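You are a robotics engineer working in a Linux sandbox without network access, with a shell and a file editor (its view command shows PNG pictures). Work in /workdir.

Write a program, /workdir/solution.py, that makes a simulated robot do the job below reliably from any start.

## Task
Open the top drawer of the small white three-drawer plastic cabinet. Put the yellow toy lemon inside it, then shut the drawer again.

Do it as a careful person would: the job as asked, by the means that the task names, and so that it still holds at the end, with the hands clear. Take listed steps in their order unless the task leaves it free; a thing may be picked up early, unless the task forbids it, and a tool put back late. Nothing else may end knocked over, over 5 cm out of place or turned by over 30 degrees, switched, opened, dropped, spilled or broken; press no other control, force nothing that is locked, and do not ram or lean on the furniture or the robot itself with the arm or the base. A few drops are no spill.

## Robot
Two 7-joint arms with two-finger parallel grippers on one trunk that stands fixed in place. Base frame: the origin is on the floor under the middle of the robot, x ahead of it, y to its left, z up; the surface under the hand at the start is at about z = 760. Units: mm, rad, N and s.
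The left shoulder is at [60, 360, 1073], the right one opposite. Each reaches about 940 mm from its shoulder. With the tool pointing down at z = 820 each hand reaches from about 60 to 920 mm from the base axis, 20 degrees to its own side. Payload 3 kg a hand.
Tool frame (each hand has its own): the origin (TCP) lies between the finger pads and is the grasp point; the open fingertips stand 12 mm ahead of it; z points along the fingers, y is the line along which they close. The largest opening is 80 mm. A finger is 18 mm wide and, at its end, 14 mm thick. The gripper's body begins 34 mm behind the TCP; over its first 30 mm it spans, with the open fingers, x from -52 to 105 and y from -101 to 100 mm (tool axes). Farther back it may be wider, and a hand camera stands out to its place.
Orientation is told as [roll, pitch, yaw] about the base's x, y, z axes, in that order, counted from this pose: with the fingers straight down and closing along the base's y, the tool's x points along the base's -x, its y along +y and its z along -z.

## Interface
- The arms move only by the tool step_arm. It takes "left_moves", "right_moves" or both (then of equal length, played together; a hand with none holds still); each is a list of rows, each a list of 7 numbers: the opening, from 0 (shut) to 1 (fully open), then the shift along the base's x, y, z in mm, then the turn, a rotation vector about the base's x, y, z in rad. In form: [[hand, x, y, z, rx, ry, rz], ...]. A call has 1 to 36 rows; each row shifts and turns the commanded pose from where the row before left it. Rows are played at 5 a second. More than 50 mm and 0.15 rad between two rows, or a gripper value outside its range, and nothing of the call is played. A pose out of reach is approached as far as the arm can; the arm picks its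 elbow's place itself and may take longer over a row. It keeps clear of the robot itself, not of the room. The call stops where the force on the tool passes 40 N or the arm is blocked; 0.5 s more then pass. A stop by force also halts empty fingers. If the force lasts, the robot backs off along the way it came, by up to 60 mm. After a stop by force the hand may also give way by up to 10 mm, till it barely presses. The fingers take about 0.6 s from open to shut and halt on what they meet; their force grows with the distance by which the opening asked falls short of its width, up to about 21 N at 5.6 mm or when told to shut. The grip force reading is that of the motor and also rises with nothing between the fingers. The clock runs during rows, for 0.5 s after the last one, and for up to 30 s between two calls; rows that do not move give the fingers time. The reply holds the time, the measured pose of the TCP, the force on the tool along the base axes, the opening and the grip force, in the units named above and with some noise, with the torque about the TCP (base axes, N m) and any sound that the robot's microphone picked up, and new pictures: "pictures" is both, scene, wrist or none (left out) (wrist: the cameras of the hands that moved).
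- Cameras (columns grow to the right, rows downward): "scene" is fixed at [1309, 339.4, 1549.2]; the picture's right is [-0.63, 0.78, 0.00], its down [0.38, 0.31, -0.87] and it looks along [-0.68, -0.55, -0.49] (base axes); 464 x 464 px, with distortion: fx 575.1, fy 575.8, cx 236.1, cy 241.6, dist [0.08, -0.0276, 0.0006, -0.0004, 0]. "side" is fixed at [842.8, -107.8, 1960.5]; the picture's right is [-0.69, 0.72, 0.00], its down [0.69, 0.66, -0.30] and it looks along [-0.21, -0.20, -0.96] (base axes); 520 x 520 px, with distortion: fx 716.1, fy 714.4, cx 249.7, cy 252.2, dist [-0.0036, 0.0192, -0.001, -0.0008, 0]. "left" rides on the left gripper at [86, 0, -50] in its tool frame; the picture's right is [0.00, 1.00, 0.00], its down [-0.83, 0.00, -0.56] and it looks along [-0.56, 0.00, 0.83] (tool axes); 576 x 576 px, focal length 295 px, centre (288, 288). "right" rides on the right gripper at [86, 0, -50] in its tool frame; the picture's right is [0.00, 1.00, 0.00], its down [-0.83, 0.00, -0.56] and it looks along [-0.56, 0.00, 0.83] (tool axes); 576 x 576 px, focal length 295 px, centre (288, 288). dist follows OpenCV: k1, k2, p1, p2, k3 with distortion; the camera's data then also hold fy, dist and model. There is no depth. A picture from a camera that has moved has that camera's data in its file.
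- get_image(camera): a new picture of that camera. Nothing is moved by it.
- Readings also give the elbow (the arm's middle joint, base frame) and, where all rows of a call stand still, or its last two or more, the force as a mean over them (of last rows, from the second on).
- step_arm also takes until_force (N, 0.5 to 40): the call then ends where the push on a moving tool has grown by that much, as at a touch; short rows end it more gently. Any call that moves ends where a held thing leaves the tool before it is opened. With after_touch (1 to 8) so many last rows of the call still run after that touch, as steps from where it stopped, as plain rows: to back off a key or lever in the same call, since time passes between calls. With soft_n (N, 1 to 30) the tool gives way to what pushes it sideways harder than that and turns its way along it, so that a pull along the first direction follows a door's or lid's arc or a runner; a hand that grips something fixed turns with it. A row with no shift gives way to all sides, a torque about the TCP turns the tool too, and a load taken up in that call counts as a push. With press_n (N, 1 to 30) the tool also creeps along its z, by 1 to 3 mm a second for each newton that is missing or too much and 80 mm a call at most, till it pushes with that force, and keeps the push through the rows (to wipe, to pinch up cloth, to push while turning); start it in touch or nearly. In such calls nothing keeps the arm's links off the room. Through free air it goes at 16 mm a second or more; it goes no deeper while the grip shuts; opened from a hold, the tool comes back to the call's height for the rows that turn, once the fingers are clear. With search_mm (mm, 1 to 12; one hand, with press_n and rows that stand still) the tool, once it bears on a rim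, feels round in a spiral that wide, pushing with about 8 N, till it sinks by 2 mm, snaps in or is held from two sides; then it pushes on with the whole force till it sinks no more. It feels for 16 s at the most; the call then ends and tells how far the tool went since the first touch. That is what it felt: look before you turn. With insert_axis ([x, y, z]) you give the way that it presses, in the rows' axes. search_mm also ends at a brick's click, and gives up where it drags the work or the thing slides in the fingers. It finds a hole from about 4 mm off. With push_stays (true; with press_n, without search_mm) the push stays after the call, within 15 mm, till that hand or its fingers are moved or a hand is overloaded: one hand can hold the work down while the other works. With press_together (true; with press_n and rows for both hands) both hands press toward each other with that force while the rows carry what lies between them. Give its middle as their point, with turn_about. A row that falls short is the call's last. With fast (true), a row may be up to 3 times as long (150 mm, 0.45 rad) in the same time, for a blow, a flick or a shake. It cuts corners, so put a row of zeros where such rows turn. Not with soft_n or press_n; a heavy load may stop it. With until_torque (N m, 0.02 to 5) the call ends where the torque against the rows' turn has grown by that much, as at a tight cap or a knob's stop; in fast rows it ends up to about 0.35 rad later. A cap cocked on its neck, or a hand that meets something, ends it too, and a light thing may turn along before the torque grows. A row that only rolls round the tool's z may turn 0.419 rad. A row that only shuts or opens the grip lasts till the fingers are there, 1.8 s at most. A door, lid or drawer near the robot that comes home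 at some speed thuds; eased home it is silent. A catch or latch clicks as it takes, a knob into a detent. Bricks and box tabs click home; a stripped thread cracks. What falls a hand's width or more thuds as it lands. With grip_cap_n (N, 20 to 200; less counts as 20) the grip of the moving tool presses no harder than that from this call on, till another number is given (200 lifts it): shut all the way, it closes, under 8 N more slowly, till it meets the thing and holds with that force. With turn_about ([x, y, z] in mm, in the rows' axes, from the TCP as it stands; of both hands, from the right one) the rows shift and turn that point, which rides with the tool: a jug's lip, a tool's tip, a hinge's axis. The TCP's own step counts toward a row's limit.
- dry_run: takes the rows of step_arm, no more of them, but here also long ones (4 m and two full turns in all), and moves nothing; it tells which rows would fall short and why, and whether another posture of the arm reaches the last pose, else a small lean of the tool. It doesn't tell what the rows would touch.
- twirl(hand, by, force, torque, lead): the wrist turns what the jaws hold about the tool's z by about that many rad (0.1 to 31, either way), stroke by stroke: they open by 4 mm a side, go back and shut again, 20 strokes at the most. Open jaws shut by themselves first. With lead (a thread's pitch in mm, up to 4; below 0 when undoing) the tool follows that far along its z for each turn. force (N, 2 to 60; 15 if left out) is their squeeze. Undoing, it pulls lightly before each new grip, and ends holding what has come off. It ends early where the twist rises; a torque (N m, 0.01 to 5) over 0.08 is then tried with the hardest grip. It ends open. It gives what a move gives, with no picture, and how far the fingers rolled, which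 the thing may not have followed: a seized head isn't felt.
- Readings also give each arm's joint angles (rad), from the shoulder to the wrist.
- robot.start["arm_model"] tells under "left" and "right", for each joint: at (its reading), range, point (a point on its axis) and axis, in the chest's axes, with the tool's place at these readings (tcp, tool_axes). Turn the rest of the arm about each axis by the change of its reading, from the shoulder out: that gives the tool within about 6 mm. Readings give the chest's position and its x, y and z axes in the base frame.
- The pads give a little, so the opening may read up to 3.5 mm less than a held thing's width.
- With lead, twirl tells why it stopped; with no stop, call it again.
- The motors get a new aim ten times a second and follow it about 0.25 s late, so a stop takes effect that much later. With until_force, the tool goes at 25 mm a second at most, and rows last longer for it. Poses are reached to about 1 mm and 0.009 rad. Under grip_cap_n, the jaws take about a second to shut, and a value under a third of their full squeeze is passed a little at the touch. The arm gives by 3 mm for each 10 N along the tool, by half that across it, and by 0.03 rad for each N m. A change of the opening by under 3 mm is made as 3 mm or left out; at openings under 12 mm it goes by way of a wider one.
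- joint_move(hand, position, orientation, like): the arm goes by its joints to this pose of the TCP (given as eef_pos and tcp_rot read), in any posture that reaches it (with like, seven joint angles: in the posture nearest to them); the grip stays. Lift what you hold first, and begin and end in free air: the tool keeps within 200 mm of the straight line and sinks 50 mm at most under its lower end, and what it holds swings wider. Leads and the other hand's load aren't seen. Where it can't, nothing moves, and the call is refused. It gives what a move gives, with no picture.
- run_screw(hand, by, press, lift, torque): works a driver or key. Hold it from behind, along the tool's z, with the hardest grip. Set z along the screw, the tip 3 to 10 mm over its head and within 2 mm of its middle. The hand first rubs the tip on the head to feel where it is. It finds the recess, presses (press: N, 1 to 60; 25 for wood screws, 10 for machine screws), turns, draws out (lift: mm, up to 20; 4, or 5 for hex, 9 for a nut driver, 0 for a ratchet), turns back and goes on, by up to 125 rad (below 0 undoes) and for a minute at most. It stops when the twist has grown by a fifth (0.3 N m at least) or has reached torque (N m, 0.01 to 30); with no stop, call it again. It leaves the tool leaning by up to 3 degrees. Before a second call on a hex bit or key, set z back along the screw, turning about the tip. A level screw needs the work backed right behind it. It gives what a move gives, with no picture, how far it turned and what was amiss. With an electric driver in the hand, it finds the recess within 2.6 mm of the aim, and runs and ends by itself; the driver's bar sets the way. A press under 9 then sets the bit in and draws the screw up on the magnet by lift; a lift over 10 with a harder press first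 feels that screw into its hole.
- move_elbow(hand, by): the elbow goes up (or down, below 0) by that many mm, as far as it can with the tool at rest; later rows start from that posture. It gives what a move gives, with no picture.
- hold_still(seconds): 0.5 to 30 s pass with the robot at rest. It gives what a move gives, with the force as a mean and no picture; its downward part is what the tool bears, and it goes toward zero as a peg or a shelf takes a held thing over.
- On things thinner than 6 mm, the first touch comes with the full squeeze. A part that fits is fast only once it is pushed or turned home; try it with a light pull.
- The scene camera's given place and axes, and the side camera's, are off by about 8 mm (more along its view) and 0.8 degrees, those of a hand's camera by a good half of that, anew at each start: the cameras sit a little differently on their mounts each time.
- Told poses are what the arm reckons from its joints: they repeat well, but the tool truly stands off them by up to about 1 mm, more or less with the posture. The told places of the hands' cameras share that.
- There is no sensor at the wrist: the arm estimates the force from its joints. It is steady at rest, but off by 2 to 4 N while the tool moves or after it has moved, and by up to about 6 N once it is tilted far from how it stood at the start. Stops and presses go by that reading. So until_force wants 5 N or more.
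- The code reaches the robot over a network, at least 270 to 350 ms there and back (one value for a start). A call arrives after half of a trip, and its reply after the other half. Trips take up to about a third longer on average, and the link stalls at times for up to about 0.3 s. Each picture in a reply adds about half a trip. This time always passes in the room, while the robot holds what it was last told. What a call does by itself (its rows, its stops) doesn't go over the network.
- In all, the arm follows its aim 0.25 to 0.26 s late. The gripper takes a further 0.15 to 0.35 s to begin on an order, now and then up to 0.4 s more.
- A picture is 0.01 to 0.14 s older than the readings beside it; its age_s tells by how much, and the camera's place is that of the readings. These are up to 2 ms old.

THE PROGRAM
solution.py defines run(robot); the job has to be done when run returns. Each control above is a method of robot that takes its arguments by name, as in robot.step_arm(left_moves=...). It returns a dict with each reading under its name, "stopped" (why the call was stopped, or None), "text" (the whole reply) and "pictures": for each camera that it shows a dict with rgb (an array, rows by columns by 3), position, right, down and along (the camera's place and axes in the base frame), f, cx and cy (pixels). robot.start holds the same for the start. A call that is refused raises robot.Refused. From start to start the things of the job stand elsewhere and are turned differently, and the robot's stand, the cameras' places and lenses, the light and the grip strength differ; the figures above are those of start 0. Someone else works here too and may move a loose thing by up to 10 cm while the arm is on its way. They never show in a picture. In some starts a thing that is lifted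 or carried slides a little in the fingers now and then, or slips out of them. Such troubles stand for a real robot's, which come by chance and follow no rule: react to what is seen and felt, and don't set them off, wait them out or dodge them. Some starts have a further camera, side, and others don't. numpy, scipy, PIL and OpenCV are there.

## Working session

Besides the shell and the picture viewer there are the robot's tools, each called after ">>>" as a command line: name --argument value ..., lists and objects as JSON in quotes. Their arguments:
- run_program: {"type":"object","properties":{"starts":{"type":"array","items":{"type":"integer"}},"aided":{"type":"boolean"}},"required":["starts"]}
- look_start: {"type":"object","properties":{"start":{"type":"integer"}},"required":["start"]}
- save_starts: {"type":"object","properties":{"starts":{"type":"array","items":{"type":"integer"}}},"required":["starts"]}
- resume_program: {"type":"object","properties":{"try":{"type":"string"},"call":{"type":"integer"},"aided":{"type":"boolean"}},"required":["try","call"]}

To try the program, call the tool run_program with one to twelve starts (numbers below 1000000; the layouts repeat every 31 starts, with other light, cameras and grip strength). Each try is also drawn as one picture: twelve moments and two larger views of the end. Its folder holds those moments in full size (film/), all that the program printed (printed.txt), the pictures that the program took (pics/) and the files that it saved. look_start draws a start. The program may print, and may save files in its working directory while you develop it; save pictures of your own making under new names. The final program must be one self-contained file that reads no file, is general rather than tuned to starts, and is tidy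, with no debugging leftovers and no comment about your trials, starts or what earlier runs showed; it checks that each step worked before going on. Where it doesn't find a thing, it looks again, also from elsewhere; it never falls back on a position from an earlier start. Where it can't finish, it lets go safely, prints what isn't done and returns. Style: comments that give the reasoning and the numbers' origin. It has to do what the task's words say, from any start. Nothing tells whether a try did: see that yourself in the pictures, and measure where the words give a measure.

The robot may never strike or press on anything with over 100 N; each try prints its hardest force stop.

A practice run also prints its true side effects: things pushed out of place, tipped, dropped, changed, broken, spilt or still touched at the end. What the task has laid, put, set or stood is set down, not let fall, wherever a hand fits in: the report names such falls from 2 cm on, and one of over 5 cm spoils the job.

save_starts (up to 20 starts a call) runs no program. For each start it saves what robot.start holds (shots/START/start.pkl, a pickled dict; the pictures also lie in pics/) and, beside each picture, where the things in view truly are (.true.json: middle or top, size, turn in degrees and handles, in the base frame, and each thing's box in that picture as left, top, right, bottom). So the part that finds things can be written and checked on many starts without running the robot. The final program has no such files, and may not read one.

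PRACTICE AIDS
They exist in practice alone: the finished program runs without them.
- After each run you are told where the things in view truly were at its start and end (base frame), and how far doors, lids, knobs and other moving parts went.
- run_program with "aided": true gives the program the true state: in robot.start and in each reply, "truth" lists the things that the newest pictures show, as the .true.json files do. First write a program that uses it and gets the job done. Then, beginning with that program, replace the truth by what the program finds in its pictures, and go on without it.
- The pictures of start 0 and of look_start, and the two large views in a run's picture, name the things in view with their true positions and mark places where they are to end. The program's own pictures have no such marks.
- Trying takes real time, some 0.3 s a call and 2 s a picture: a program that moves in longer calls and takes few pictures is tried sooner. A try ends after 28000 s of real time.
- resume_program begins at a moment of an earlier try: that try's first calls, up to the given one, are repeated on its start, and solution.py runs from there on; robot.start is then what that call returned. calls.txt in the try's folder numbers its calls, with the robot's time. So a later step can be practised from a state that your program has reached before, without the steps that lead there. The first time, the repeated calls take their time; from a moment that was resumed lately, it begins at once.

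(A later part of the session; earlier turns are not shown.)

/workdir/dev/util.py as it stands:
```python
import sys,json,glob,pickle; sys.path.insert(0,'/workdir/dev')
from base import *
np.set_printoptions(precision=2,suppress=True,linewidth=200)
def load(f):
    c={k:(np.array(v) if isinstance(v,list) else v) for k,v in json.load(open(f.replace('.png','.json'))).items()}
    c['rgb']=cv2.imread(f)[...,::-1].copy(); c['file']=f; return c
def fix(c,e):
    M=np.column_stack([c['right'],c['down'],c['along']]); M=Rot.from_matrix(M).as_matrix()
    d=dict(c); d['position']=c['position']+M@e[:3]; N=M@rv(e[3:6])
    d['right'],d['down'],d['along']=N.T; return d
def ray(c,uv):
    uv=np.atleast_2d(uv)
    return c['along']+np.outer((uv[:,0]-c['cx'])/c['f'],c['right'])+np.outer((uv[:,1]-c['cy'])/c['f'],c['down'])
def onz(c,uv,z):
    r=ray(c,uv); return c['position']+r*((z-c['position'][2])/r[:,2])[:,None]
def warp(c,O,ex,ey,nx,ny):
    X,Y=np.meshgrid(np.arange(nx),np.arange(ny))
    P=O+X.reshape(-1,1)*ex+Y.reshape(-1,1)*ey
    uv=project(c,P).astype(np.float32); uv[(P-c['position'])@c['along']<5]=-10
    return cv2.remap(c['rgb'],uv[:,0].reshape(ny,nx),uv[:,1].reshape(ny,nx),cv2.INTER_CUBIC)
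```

View /workdir/v/a.png

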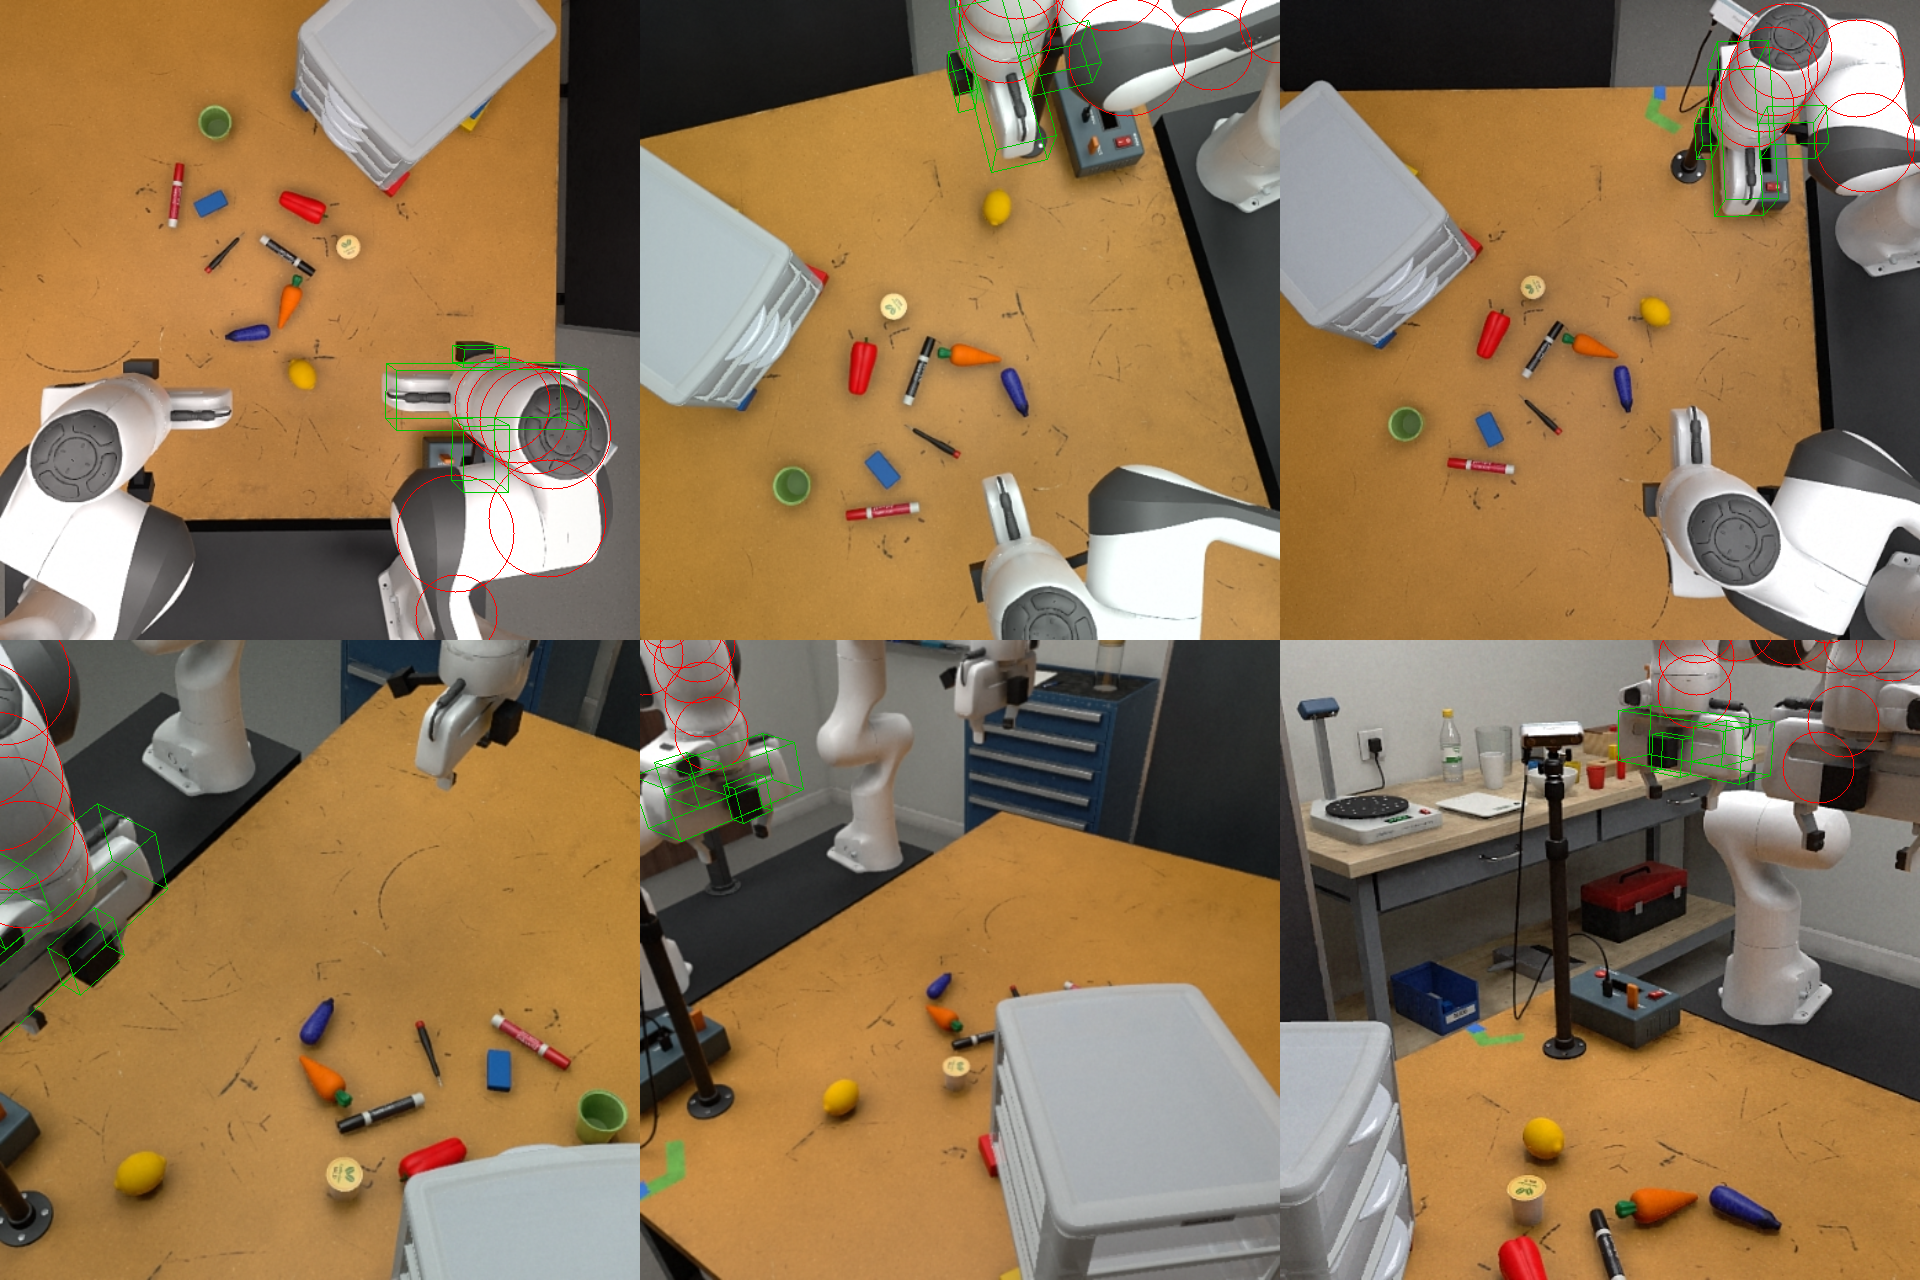

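```bash
cd /workdir && ls && ls dev && cat dev/base.py && cat dev/vis0.py
```

```text
dev
mont.py
mp.py
pics
runs
shots
solution.py
start0
summ.py
v
E.pkl
K.pkl
base.py
cal.py
cal2.py
col.py
e0.npy
e1.py
fitk.py
ov.py
rect.py
t1.py
t2.py
t3.py
util.py
vis0.py
import numpy as np, cv2
from scipy.spatial.transform import Rotation as Rot
from scipy.optimize import least_squares
R0=np.diag([-1.,1.,-1.])
def unit(v):
    v=np.asarray(v,float); return v/np.linalg.norm(v)
def rpy2R(r): return Rot.from_euler('xyz',r).as_matrix()@R0
def R2rpy(R): return Rot.from_matrix(R@R0.T).as_euler('xyz')
def rv(v): return Rot.from_rotvec(v).as_matrix()
def frame(z,x):
    z=unit(z); x=np.asarray(x,float); x=unit(x-z*(x@z)); return np.column_stack([x,np.cross(z,x),z])
class Arm:
    def __init__(s,start,h):
        m=start['arm_model'][h]; s.h=h
        C=np.array(start['chest axes']).T; c=np.array(start['chest position'])
        s.q0=np.array(m['at']); s.lim=np.array(m['range'])
        s.pt=np.array(m['point'])@C.T+c; s.ax=np.array([unit(a) for a in np.array(m['axis'])@C.T])
        s.tcp=C@np.array(m['tcp'])+c
        s.R=Rot.from_matrix(C@np.array(m['tool_axes']).T).as_matrix()
    def fk(s,q):
        R=np.eye(3); t=np.zeros(3); P=[];A=[]
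        for i in range(7):
            P.append(R@s.pt[i]+t); A.append(R@s.ax[i])
            Ri=rv(s.ax[i]*(q[i]-s.q0[i]))
            t=t+R@(s.pt[i]-Ri@s.pt[i]); R=R@Ri
        return R@s.tcp+t,R@s.R,np.array(P),np.array(A)
    def ik(s,p,R,q,w=1.0):
        q=np.clip(q,s.lim[:,0]+1e-3,s.lim[:,1]-1e-3)
        def f(x):
            a,B,_,_=s.fk(x)
            return np.r_[a-p,300*Rot.from_matrix(B@R.T).as_rotvec(),w*(x-q)]
        r=least_squares(f,q,bounds=(s.lim[:,0],s.lim[:,1]))
        return r.x,np.linalg.norm(r.fun[:6])
class Hand:
    def __init__(s,robot,h,st):
        s.r=robot;s.h=h;s.st=st;s.g=min(1,st[h+'_opening']/80)
    @property
    def p(s): return np.array(s.st[s.h+'_eef_pos'])
    @property
    def R(s): return rpy2R(s.st[s.h+'_tcp_rot'])
    @property
    def q(s): return np.array(s.st[s.h+'_joint angles'])
    def rows(s,p,R,step,turn=0.12):
        d=np.asarray(p,float)-s.p; w=Rot.from_matrix(R@s.R.T).as_rotvec()
        n=int(max(1,np.ceil(np.linalg.norm(d)/step),np.ceil(np.linalg.norm(w)/turn)))
        return [[s.g,*map(float,d/n),*map(float,w/n)]]*n
    def go(s,p,R=None,step=35,g=None,**kw):
        if g is not None: s.g=g
        rows=s.rows(p,s.R if R is None else R,step)
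        for i in range(0,len(rows),36):
            s.st=s.r.step_arm(**{s.h+'_moves':rows[i:i+36]},**kw)
            if s.st['stopped']: break
        s.show(p)
        return s.st
    def show(s,p=None):
        h=s.h;t=s.st
        print(h,'t',t['time_s'],'p',s.p,'rot',t[h+'_tcp_rot'],'F',t[h+'_contact_force'],'o',t[h+'_opening'],t[h+'_grasp_force'],'q',s.q,'el',t[h+'_elbow'],'stop',t['stopped'], '' if p is None else 'err %.1f'%np.linalg.norm(s.p-p))
    def grip(s,g,n=4,**kw):
        s.g=g; s.st=s.r.step_arm(**{s.h+'_moves':[[g,0,0,0,0,0,0]]*n},**kw); s.show(); return s.st
def dirv(az,el):
    az,el=np.radians([az,el]); return np.array([np.cos(az)*np.cos(el),np.sin(az)*np.cos(el),np.sin(el)])
def project(c,P):
    P=np.atleast_2d(P)-c['position']; z=P@c['along']; x=P@c['right']/z; y=P@c['down']/z
    if 'dist' in c:
        k1,k2,p1,p2,k3=c['dist']; r2=x*x+y*y; k=1+k1*r2+k2*r2**2+k3*r2**3
        x,y=x*k+2*p1*x*y+p2*(r2+2*x*x),y*k+p1*(r2+2*y*y)+2*p2*x*y
    return np.column_stack([c['cx']+c['f']*x,c['cy']+c.get('fy',c['f'])*y])
from util import *
from scipy import ndimage as ndi
from scipy.optimize import minimize
UP=np.array([0,0,1.])
class View:
    def __init__(s,c,opening=80):
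        s.rgb=c['rgb']; s.pos0=np.array(c['position'],float); s.f=c['f']; s.c=np.array([c['cx'],c['cy']])-0.5
        s.M0=Rot.from_matrix(np.column_stack([c['right'],c['down'],c['along']])).as_matrix()
        s.set(np.zeros(6)); s.file=c.get('file')
        s.grey=cv2.GaussianBlur(s.rgb[...,2].astype(np.float32),(0,0),0.7)
        h,w=s.grey.shape; s.clear=np.ones((h,w),np.uint8)
        T=np.array([[0,1,0],[-.827,0,-.562],[-.562,0,.827]])
        for sg in (1,-1):
            g=opening/2
            P=[(x,sg*y,z) for x in(-18,18) for y,z in((g-12,20),(g+24,20),(g-12,-30),(g+45,-30))]
            Q=(np.array(P)-[86,0,-50])@T.T
            cv2.fillConvexPoly(s.clear,cv2.convexHull((s.c+s.f*Q[:,:2]/Q[:,2:]).astype(np.int32)),0)
        s.clear[int(s.c[1]+.8*s.f):]=0
    def set(s,e):
        s.pos=s.pos0+s.M0@e[:3]; s.M=s.M0@rv(e[3:])
    def project(s,P):
        Q=(P-s.pos)@s.M
        return s.c+s.f*Q[...,:2]/np.maximum(Q[...,2:],1.)
    def at(s,im,uv,order=1):
        return ndi.map_coordinates(im,[uv[...,1],uv[...,0]],order=order,cval=0)
K=dict(hw=128.5,back=160,side=152,front=160,rc=14,rl=5,hwp=128,pf=151,pb=159,rp=14,railz=-90,railu=159,railb=7,pitch=80.5,hz=-24.5,hu=179,hc=51,h0=151,railback=149,lidz=-14)
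def model(K):
    """points, tangents, radius, outward hint, kind"""
    E=[]
    def add(P,r,out,kind):
        P=np.array(P,float); T=np.gradient(P,axis=0); T/=np.linalg.norm(T,axis=1)[:,None]
        n=len(P); E.append((P,T,np.full(n,r),np.broadcast_to(out,(n,3)),np.full(n,kind)))
    r=K['rl']; v=np.linspace(-108,108,19); u=np.linspace(-135,130,19); o=np.ones(19)
    add(np.c_[K['front']-r-(K['front']-K['side'])*(v/115)**2,v,-r*o],r,[1,0,1],0)
    add(np.c_[(r-K['back'])*o,v,-r*o],r,[-1,0,1],0)
    z=np.linspace(-22,-240,19)
    for sg in (1,-1):
        add(np.c_[u,sg*(K['hw']-r)*o,-r*o],r,[0,sg,1],0)
        add(np.c_[(K['pf']-K['rp'])*o,sg*(K['hwp']-K['rp'])*o,z],K['rp'],[1,sg,0],1)
        add(np.c_[(K['rp']-K['pb'])*o,sg*(K['hwp']-K['rp'])*o,z],K['rp'],[-1,sg,0],1)
    for k in range(2):
        add(np.c_[K['railu']-K['railb']*(v/115)**2,v,(K['railz']-k*K['pitch'])*o],0,[1,0,-1],2)
    for k in range(3):
        sag=K['hu']-K['h0']; Rr=(K['hc']**2+sag**2)/(2*sag); t=np.linspace(-.7,.7,15)
        add(np.c_[K['hu']-Rr+(Rr-3)*np.cos(t),(Rr-3)*np.sin(t),np.full(15,K['hz']-k*K['pitch'])],3,np.c_[np.cos(t),np.sin(t),-np.ones(15)],3+(k>0))
    return [np.concatenate(x) for x in zip(*E)]
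def rz(t): return rv([0,0,t])
BOX=np.array([(u,v,z) for u in(-152,146) for v in(-121,121) for z in(-255,-7)],float)
def edges(view,x,Mo):
    P,T,r,out,kind=Mo; R=rz(x[3]); P=P@R.T+x[:3]; T=T@R.T
    n=np.cross(T,P-view.pos); n/=np.linalg.norm(n,axis=1)[:,None]
    n*=np.sign(np.sum(n*(out@R.T),1))[:,None]
    return P+n*r[:,None],n
def search(view,x,Mo,rad):
    P,n=edges(view,x,Mo); kind=Mo[4]
    uv=view.project(P); t=view.project(P+Mo[1]@rz(x[3]).T)-uv; t/=np.linalg.norm(t,axis=1)[:,None]+1e-9
    d=np.c_[-t[:,1],t[:,0]]; d*=np.sign(np.sum(d*(view.project(P+n)-uv),1))[:,None]
    ok=(view.at(view.clear,uv+d*(rad+2),0)>0)&(view.at(view.clear,uv-d*(rad+2),0)>0)&((P-view.pos)@view.M[:,2]>40)
    hull=cv2.convexHull(view.project(BOX@rz(x[3]).T+x[:3]).astype(np.float32))
    ok&=[k>1 or cv2.pointPolygonTest(hull,tuple(map(float,p)),False)<0 for p,k in zip(uv,kind)]
    loc=(view.pos-x[:3])@rz(x[3])
    ok&=(kind<2)|((loc[0]>180)&(loc[2]-Mo[0][:,2]>0.15*np.linalg.norm(P-view.pos,axis=1)))
    s=np.arange(-rad-1,rad+1.1,0.5)
    G=sum(view.at(view.grey,uv[:,None]+d[:,None]*s[:,None]+t[:,None]*k) for k in(-1.5,0,1.5))/3
    g=(G[:,:-2]-G[:,2:]); s=s[1:-1]
    i=np.clip(np.argmax(g*np.exp(-.5*(s/rad)**2),1),1,len(s)-2); j=np.arange(len(i))
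    for _ in range(2): i=np.clip(i+(g[j,i+1]>g[j,i])-1*(g[j,i-1]>g[j,i]),1,len(s)-2)
    a,b,c=g[j,i-1],g[j,i],g[j,i+1]
    good=ok&(b>3)&(b>=a)&(b>=c)
    off=s[i]+0.25*(a-c)/np.minimum(a-2*b+c,-1e-6)
    return good,(uv+d*off[:,None]),d,ok
def fit(views,x,Mo,rads=(14,10,6,4,3,3)):
    x=x.copy(); z0=x[2]
    for rad in rads:
        for v in views: v.set(x[4:])
        S=[search(v,x,Mo,rad) for v in views]
        def res(y):
            o=[]
            for v,(g,q,d,_) in zip(views,S):
                v.set(y[4:]); o.append(np.sum((v.project(edges(v,y,Mo)[0])-q)*d,1)[g])
            return np.concatenate(o+[y[4:7]/5,y[7:]/0.008])
        r=least_squares(res,x,loss='cauchy',f_scale=rad/5,x_scale=[1,1,1,.005,1,1,1,.003,.003,.003]); x=r.x
    for v in views: v.set(x[4:])
    return x,S,r.fun
def draw(v,x,Mo,S,k=2):
    im=cv2.resize(v.rgb[...,::-1],None,fx=k,fy=k,interpolation=cv2.INTER_CUBIC).copy()
    im[cv2.resize(v.clear,None,fx=k,fy=k)==0]//=2
    uv=v.project(edges(v,x,Mo)[0])
    for p,q,g,o in zip(uv,S[1],S[0],S[3]):
        if o: cv2.circle(im,tuple(np.round((p+.5)*k-.5).astype(int)),2,(0,0,255),-1)
        if g: cv2.circle(im,tuple(np.round((q+.5)*k-.5).astype(int)),1,(0,200,0),-1)
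    return im
DY={1:100,2:100,4:100,7:50,9:50,10:50,11:50,22:0}
def getviews(s):
    fs=sorted(glob.glob(f'/workdir/runs/006_start{s}/pics/*right.png'))[1:]
    return [View(load(f),80 if i<6 else 36) for i,f in enumerate(fs)]
if __name__=='__main__':
    Mo=model(K)
    for s,dy in DY.items():
        V=getviews(s)
        x,S,f=fit(V,np.r_[1054,-386+dy,1047,np.radians(131.7),np.zeros(6)],Mo)
        print(s,x[:3]-[1054,-386+dy,1047],'%.2f'%np.degrees(x[3]),x[4:7],np.degrees(x[7:]),'%.2f'%np.median(abs(f)),[int(a[0].sum()) for a in S])
        if s==7:
            ims=[draw(v,x,Mo,a)[:900,150:1050] for v,a in zip(V,S)]
            cv2.imwrite('/workdir/v/a.png',np.vstack([np.hstack(ims[2:4]),np.hstack([ims[4],ims[6]])]))
```

```bash
cd /workdir && cat dev/e1.py dev/util.py dev/fitk.py dev/t2.py dev/ov.py; nproc; python3 -c "import scipy,cv2,numpy;print(scipy.__version__,cv2.__version__,numpy.__version__)"
```

```text
def run(robot):
    np.set_printoptions(precision=2,suppress=True,linewidth=200)
    st=robot.start
    T={t['name']:t for t in st['truth']}
    H=np.array(T['top plastic drawer']['handles'][0]); a=dirv(131.7,0); l=dirv(221.7,0); up=np.array([0,0,1.])
    L=Hand(robot,'left',st); L.go([430,330,1250],frame(-up,-dirv(-35,0)),pictures='wrist')
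    h=Hand(robot,'right',L.st)
    h.go([h.p[0],-150,h.p[2]]); h.go([430,-120,1250],frame(-up,-dirv(-15,0)),pictures='wrist')
    h.go([660,-100,1230],frame(-up,-dirv(-40,0)),pictures='wrist')
    h.go(H+a*170+up*120+l*20,frame(dirv(-38,-60),-up),pictures='wrist')
    h.go(H+a*90+up*140+l*40,frame(dirv(-15,-60),-up),pictures='wrist')
    R=frame(dirv(-33,0),-dirv(57,0))
    h.go(H+a*150+up*60-l*20,frame(dirv(-40,-25),-dirv(50,0)),pictures='wrist')
    h.go(H+a*90,R,pictures='wrist')
    h.go(H+a*35,R,g=0.45,pictures='wrist')
import sys,json,glob,pickle; sys.path.insert(0,'/workdir/dev')
from base import *
np.set_printoptions(precision=2,suppress=True,linewidth=200)
def load(f):
    c={k:(np.array(v) if isinstance(v,list) else v) for k,v in json.load(open(f.replace('.png','.json'))).items()}
    c['rgb']=cv2.imread(f)[...,::-1].copy(); c['file']=f; return c
def fix(c,e):
    M=np.column_stack([c['right'],c['down'],c['along']]); M=Rot.from_matrix(M).as_matrix()
    d=dict(c); d['position']=c['position']+M@e[:3]; N=M@rv(e[3:6])
    d['right'],d['down'],d['along']=N.T; return d
def ray(c,uv):
    uv=np.atleast_2d(uv)
    return c['along']+np.outer((uv[:,0]-c['cx'])/c['f'],c['right'])+np.outer((uv[:,1]-c['cy'])/c['f'],c['down'])
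def onz(c,uv,z):
    r=ray(c,uv); return c['position']+r*((z-c['position'][2])/r[:,2])[:,None]
def warp(c,O,ex,ey,nx,ny):
    X,Y=np.meshgrid(np.arange(nx),np.arange(ny))
    P=O+X.reshape(-1,1)*ex+Y.reshape(-1,1)*ey
    uv=project(c,P).astype(np.float32); uv[(P-c['position'])@c['along']<5]=-10
    return cv2.remap(c['rgb'],uv[:,0].reshape(ny,nx),uv[:,1].reshape(ny,nx),cv2.INTER_CUBIC)
from vis0 import *
E=pickle.load(open('/workdir/dev/E.pkl','rb'))
K.update(hw=135,hwp=134.5,side=148,pf=146)
VV={s:getviews(s) for s in DY}
names=['hw','back','side','front','rl','hwp','pf','pb','rp','railz','railu','railb','pitch','hz','hu','hc']
k0=np.array([K[n] for n in names],float); k=np.r_[k0,0,0,0]
def X(s,k): return np.r_[1054+0*k[-3],-386+DY[s]+k[-3],1047+k[-2],np.radians(132+k[-1])]
for s in DY:
    for v in VV[s]: v.set(E[s])
for rad in (6,4,3,3):
    Mo=model({**K,**dict(zip(names,k))})
    S={s:[search(v,X(s,k),Mo,rad) for v in VV[s]] for s in DY}
    def res(k):
        Mo=model({**K,**dict(zip(names,k))}); o=[]
        for s in DY:
            for v,(g,q,d,_) in zip(VV[s],S[s]): o.append(np.sum((v.project(edges(v,X(s,k),Mo)[0])-q)*d,1)[g])
        return np.concatenate(o+[(k[:-3]-k0)/3])
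    r=least_squares(res,k,loss='cauchy',f_scale=rad/4,max_nfev=12); k=r.x
    print(dict(zip(names+['dy','dz','dyaw'],np.round(k,1).tolist())),np.median(abs(r.fun)),len(r.fun))
K.update(zip(names,k)); pickle.dump(K,open('/workdir/dev/K.pkl','wb')); Mo=model(K)
for s,dy in DY.items():
    V=VV[s]
    x,S,f=fit(V,np.r_[1054,-386+dy,1047,np.radians(132),np.zeros(6)],Mo)
    print(s,x[:3]-[1054,-386+dy,1047],'%.2f'%np.degrees(x[3]),x[4:7]-E[s][:3],np.degrees(x[7:]-E[s][3:]),'%.2f'%np.median(abs(f)),[int(a[0].sum()) for a in S])
    if s==7:
        ims=[draw(v,x,Mo,a)[:900,150:1050] for v,a in zip(V,S)]
        cv2.imwrite('/workdir/v/a.png',np.vstack([np.hstack(ims[2:4]),np.hstack([ims[4],ims[5]])]))
from util import *
import re
d=pickle.load(open('/workdir/shots/0/start.pkl','rb'))
A=Arm(d,'right')
def sim(q,p,R,n=30):
    p0,Ra,_,_=A.fk(q); w=Rot.from_matrix(R@Ra.T).as_rotvec()
    for k in range(1,n+1):
        pt=p0+(p-p0)*k/n; Rt=rv(w*k/n)@Ra
        for it in range(2):
            a,B,P,X=A.fk(q)
            J=np.vstack([np.cross(X,a-P).T/1000,X.T])
            q=q+np.linalg.pinv(J)@np.r_[(pt-a)/1000,Rot.from_matrix(Rt@B.T).as_rotvec()]
    return q
for r in ('003','004','005'):
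    Q=[]
    for line in open(f'runs/{r}_start0/printed.txt'):
        if line.startswith('right t'):
            Q.append(np.array(re.search(r' q \[(.*?)\]',line).group(1).split(),float))
    for a,b in zip(Q,Q[1:]):
        p,R,P,_=A.fk(b); q=sim(a,p,R)
        print(r,b,q-b,'%.0f'%np.linalg.norm(A.fk(q)[2][3]-P[3]))
from util import *
def spheres(A,q):
    p,R,P,X=A.fk(q); z=R[:,2]
    S=[(P[1]+(P[2]-P[1])*t,62) for t in(.4,.7)]+[(P[3]+X[3]*k,60) for k in(-55,0,55)]
    S+=[(P[4]-X[4]*a+X[5]*b,r) for a,b,r in((320,0,60),(270,0,60),(220,10,58),(180,52,45),(130,82,36),(70,92,36),(0,82,52),(0,0,52))]
    S+=[(p-z*a,48) for a in(245,207,170,130)]
    return S,p,R
out=[]
for s,cam in((2,'side'),(5,'side'),(3,'side'),(5,'scene'),(7,'scene'),(9,'scene')):
    d=pickle.load(open(f'shots/{s}/start.pkl','rb')); c=d['pictures'][cam]; k=640/c['rgb'].shape[0]
    im=cv2.resize(c['rgb'][...,::-1],(640,640)).copy()
    for h in('right',):
        S,p,R=spheres(Arm(d,h),np.array(d[h+'_joint angles']))
        for P,r in S:
            uv=project(c,P)[0]*k; cv2.circle(im,tuple(uv.astype(int)),int(r*c['f']*k/((P-c['position'])@c['along'])),(0,0,255),1)
        import itertools
        for box in(((-32,32),(-102,102),(-100,-34)),((-52,-32),(-25,25),(-80,-34)),((32,105),(-25,25),(-80,-34))):
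            B=np.array(list(itertools.product(*box))); U=(project(c,p+B@R.T)*k).astype(int)
            for i in range(8):
                for j in(1,2,4):
                    if not i&j: cv2.line(im,tuple(U[i]),tuple(U[i|j]),(0,200,0))
    out.append(im)
cv2.imwrite('v/a.png',np.vstack([np.hstack(out[:3]),np.hstack(out[3:])]))
2
1.16.1 4.12.0 2.3.5
```

View /workdir/start0/pics/000_scene.png

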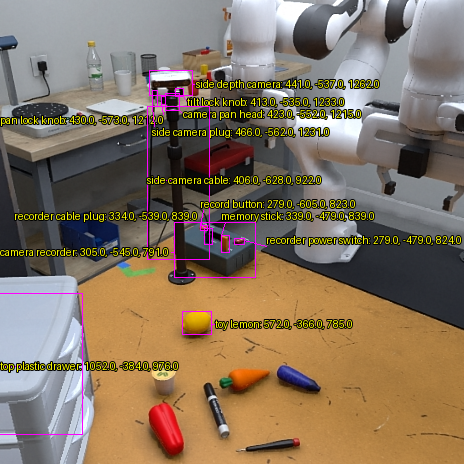

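```bash
cd /workdir && cat mp.py; ls runs/006_start4/pics runs/005_start0/pics; python3 mp.py v/a.png 3 480 runs/006_start4/pics/*_left.png runs/006_start4/pics/*_right.png; python3 mp.py v/b.png 3 480 runs/005_start0/pics/01[6-9]_right.png runs/005_start0/pics/02*_right.png; cat shots/4/pics/000_scene.true.json | head -c 3000
```

```text
import sys,cv2,numpy as np
out=sys.argv[1]; n=int(sys.argv[2]); S=int(sys.argv[3])
ims=[]
for f in sys.argv[4:]:
    im=cv2.imread(f); im=cv2.resize(im,(S,S),interpolation=cv2.INTER_CUBIC if S>im.shape[0] else cv2.INTER_AREA)
    cv2.putText(im,'/'.join([f.split('/')[-3][:16],f.split('/')[-1]]) if f.count('/')>1 else f,(5,18),0,0.5,(0,255,0),1); ims.append(im)
while len(ims)%n: ims.append(np.zeros_like(ims[0]))
cv2.imwrite(out,np.vstack([np.hstack(ims[i:i+n]) for i in range(0,len(ims),n)]))
runs/005_start0/pics:
000_left.json
000_left.png
000_right.json
000_right.png
000_scene.json
000_scene.png
000_side.json
000_side.png
008_right.json
008_right.png
008_scene.json
008_scene.png
009_right.json
009_right.png
009_scene.json
009_scene.png
011_right.json
011_right.png
011_scene.json
011_scene.png
012_right.json
012_right.png
012_scene.json
012_scene.png
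013_right.json
013_right.png
013_scene.json
013_scene.png
014_right.json
014_right.png
014_scene.json
014_scene.png
015_right.json
015_right.png
015_scene.json
015_scene.png
016_left.json
016_left.png
017_right.json
017_right.png
017_scene.json
017_scene.png
018_right.json
018_right.png
018_scene.json
018_scene.png
019_right.json
019_right.png
019_scene.json
019_scene.png
020_right.json
020_right.png
020_scene.json
020_scene.png
021_right.json
021_right.png
021_scene.json
021_scene.png

runs/006_start4/pics:
000_left.json
000_left.png
000_right.json
000_right.png
000_scene.json
000_scene.png
000_side.json
000_side.png
001_left.json
001_left.png
003_right.json
003_right.png
005_right.json
005_right.png
006_right.json
006_right.png
008_right.json
008_right.png
009_right.json
009_right.png
011_right.json
011_right.png
012_right.json
012_right.png
{"time_s": 0.0, "things": [{"name": "top plastic drawer", "centre": [1052.0, -284.0, 976.0], "handles": [[939.0, -157.0, 1023.0]], "moves": "slides", "axis": [-0.67, 0.74, 0.0], "now": 0.0, "shut_open": [0.0, 210.0], "box": [209, 258, 379, 454]}, {"name": "toy lemon", "centre": [519.0, -340.0, 785.0], "size": [70.0, 51.0, 51.0], "yaw": 117.0, "tilt": 0, "foot_top_z": [760.0, 811.0], "box": [169, 218, 188, 237]}, {"name": "top plastic drawer inside", "top": [1020.0, -248.0, 963.0], "size": [216.0, 184.0], "yaw": -138.0}, {"name": "side depth camera", "centre": [441.0, -437.0, 1262.0], "handles": [[441.0, -436.0, 1265.0]], "moves": "turns", "axis": [-0.8, 0.6, 0.0], "pivot": [430.0, -448.0, 1234.0], "now": 27.0, "shut_open": [0.0, 55.0], "box": [77, 53, 108, 88]}, {"name": "camera pan head", "centre": [423.0, -452.0, 1215.0], "handles": [[392.0, -473.0, 1217.0]], "moves": "turns", "axis": [0.0, 0.0, 1.0], "pivot": [430.0, -448.0, 1198.0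], "now": -0.0, "shut_open": [0.0, 35.0], "box": [70, 81, 102, 102]}, {"name": "pan lock knob", "centre": [430.0, -473.0, 1212.0], "handles": [[430.0, -474.0, 1212.0]], "moves": "turns", "axis": [0.0, -1.0, 0.0], "pivot": [430.0, -461.0, 1212.0], "now": 0.0, "shut_open": [0.0, 90.0], "box": [78, 91, 88, 100]}, {"name": "side camera plug", "centre": [466.0, -462.0, 1231.0], "size": [15.0, 12.0, 40.0], "yaw": -90.0, "tilt": 170, "foot_top_z": [1210.0, 1252.0], "box": [84, 89, 93, 105]}, {"name": "side camera cable", "centre": [406.0, -528.0, 922.0], "corners": [[469.0, -463.0, 1210.0], [334.0, -439.0, 870.0], [326.0, -605.0, 820.0], [401.0, -587.0, 763.0]], "top_z": 1210.0, "box": [69, 105, 115, 237]}, {"name": "memory stick", "centre": [339.0, -379.0, 839.0], "size": [19.0, 10.0, 50.0], "yaw": -90.0, "tilt": 0, "foot_top_z": [814.0, 864.0], "box": [139, 174, 148, 187]}, {"name": "small screwdriver", "centre": [736.0, 47.0, 767.0], "size": [112.0, 13.0, 15.0], "yaw": -43.0, "tilt": 0, "foot_top_z": [760.0, 775.0], "box": [321, 222, 330, 251]}, {"name": "recorder cable plug", "centre": [334.0, -439.0, 839.0], "size": [18.0, 10.0, 50.0], "yaw": -90.0, "tilt": 0, "foot_top_z": [814.0, 864.0]}, {"name": "toy eggplant", "centre": [572.0, 3.0, 776.0], "size": [91.0, 32.0, 31.0], "yaw": -81.0, "tilt": 0, "foot_top_z": [760.0, 791.0], "box": [272, 198, 296, 213]}, {"name": "recorder power switch", "centre": [279.0, -379.0, 824.0], "handles": [[287.0, -379.0, 830.0]], "moves": "turns", "axis": [0.0, 1.0, 0.0], "pivot": [279.0, -379.0, 824.0], "now": -11.0, "shut_open": [-11.0, 11.0], "box": [135, 170, 142, 177]}, {"name": "marker", "centre": [841.0, 145.0, 769.0], "size": [116.0, 18.0, 18.0], "yaw": -7.0, "tilt": 0, "foot_top_z": [760.0, 778.0], "box": [360, 233, 382, 258]}, {"name":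 "flat wooden bar", "centre": [830.0, 76.0, 767.0], "size": [62.0, 32.0, 15.0], "yaw": -63.0, "tilt": 0, "foot_top_z": [760.0, 775.0], "box": [342, 245, 361, 266]}]}
```

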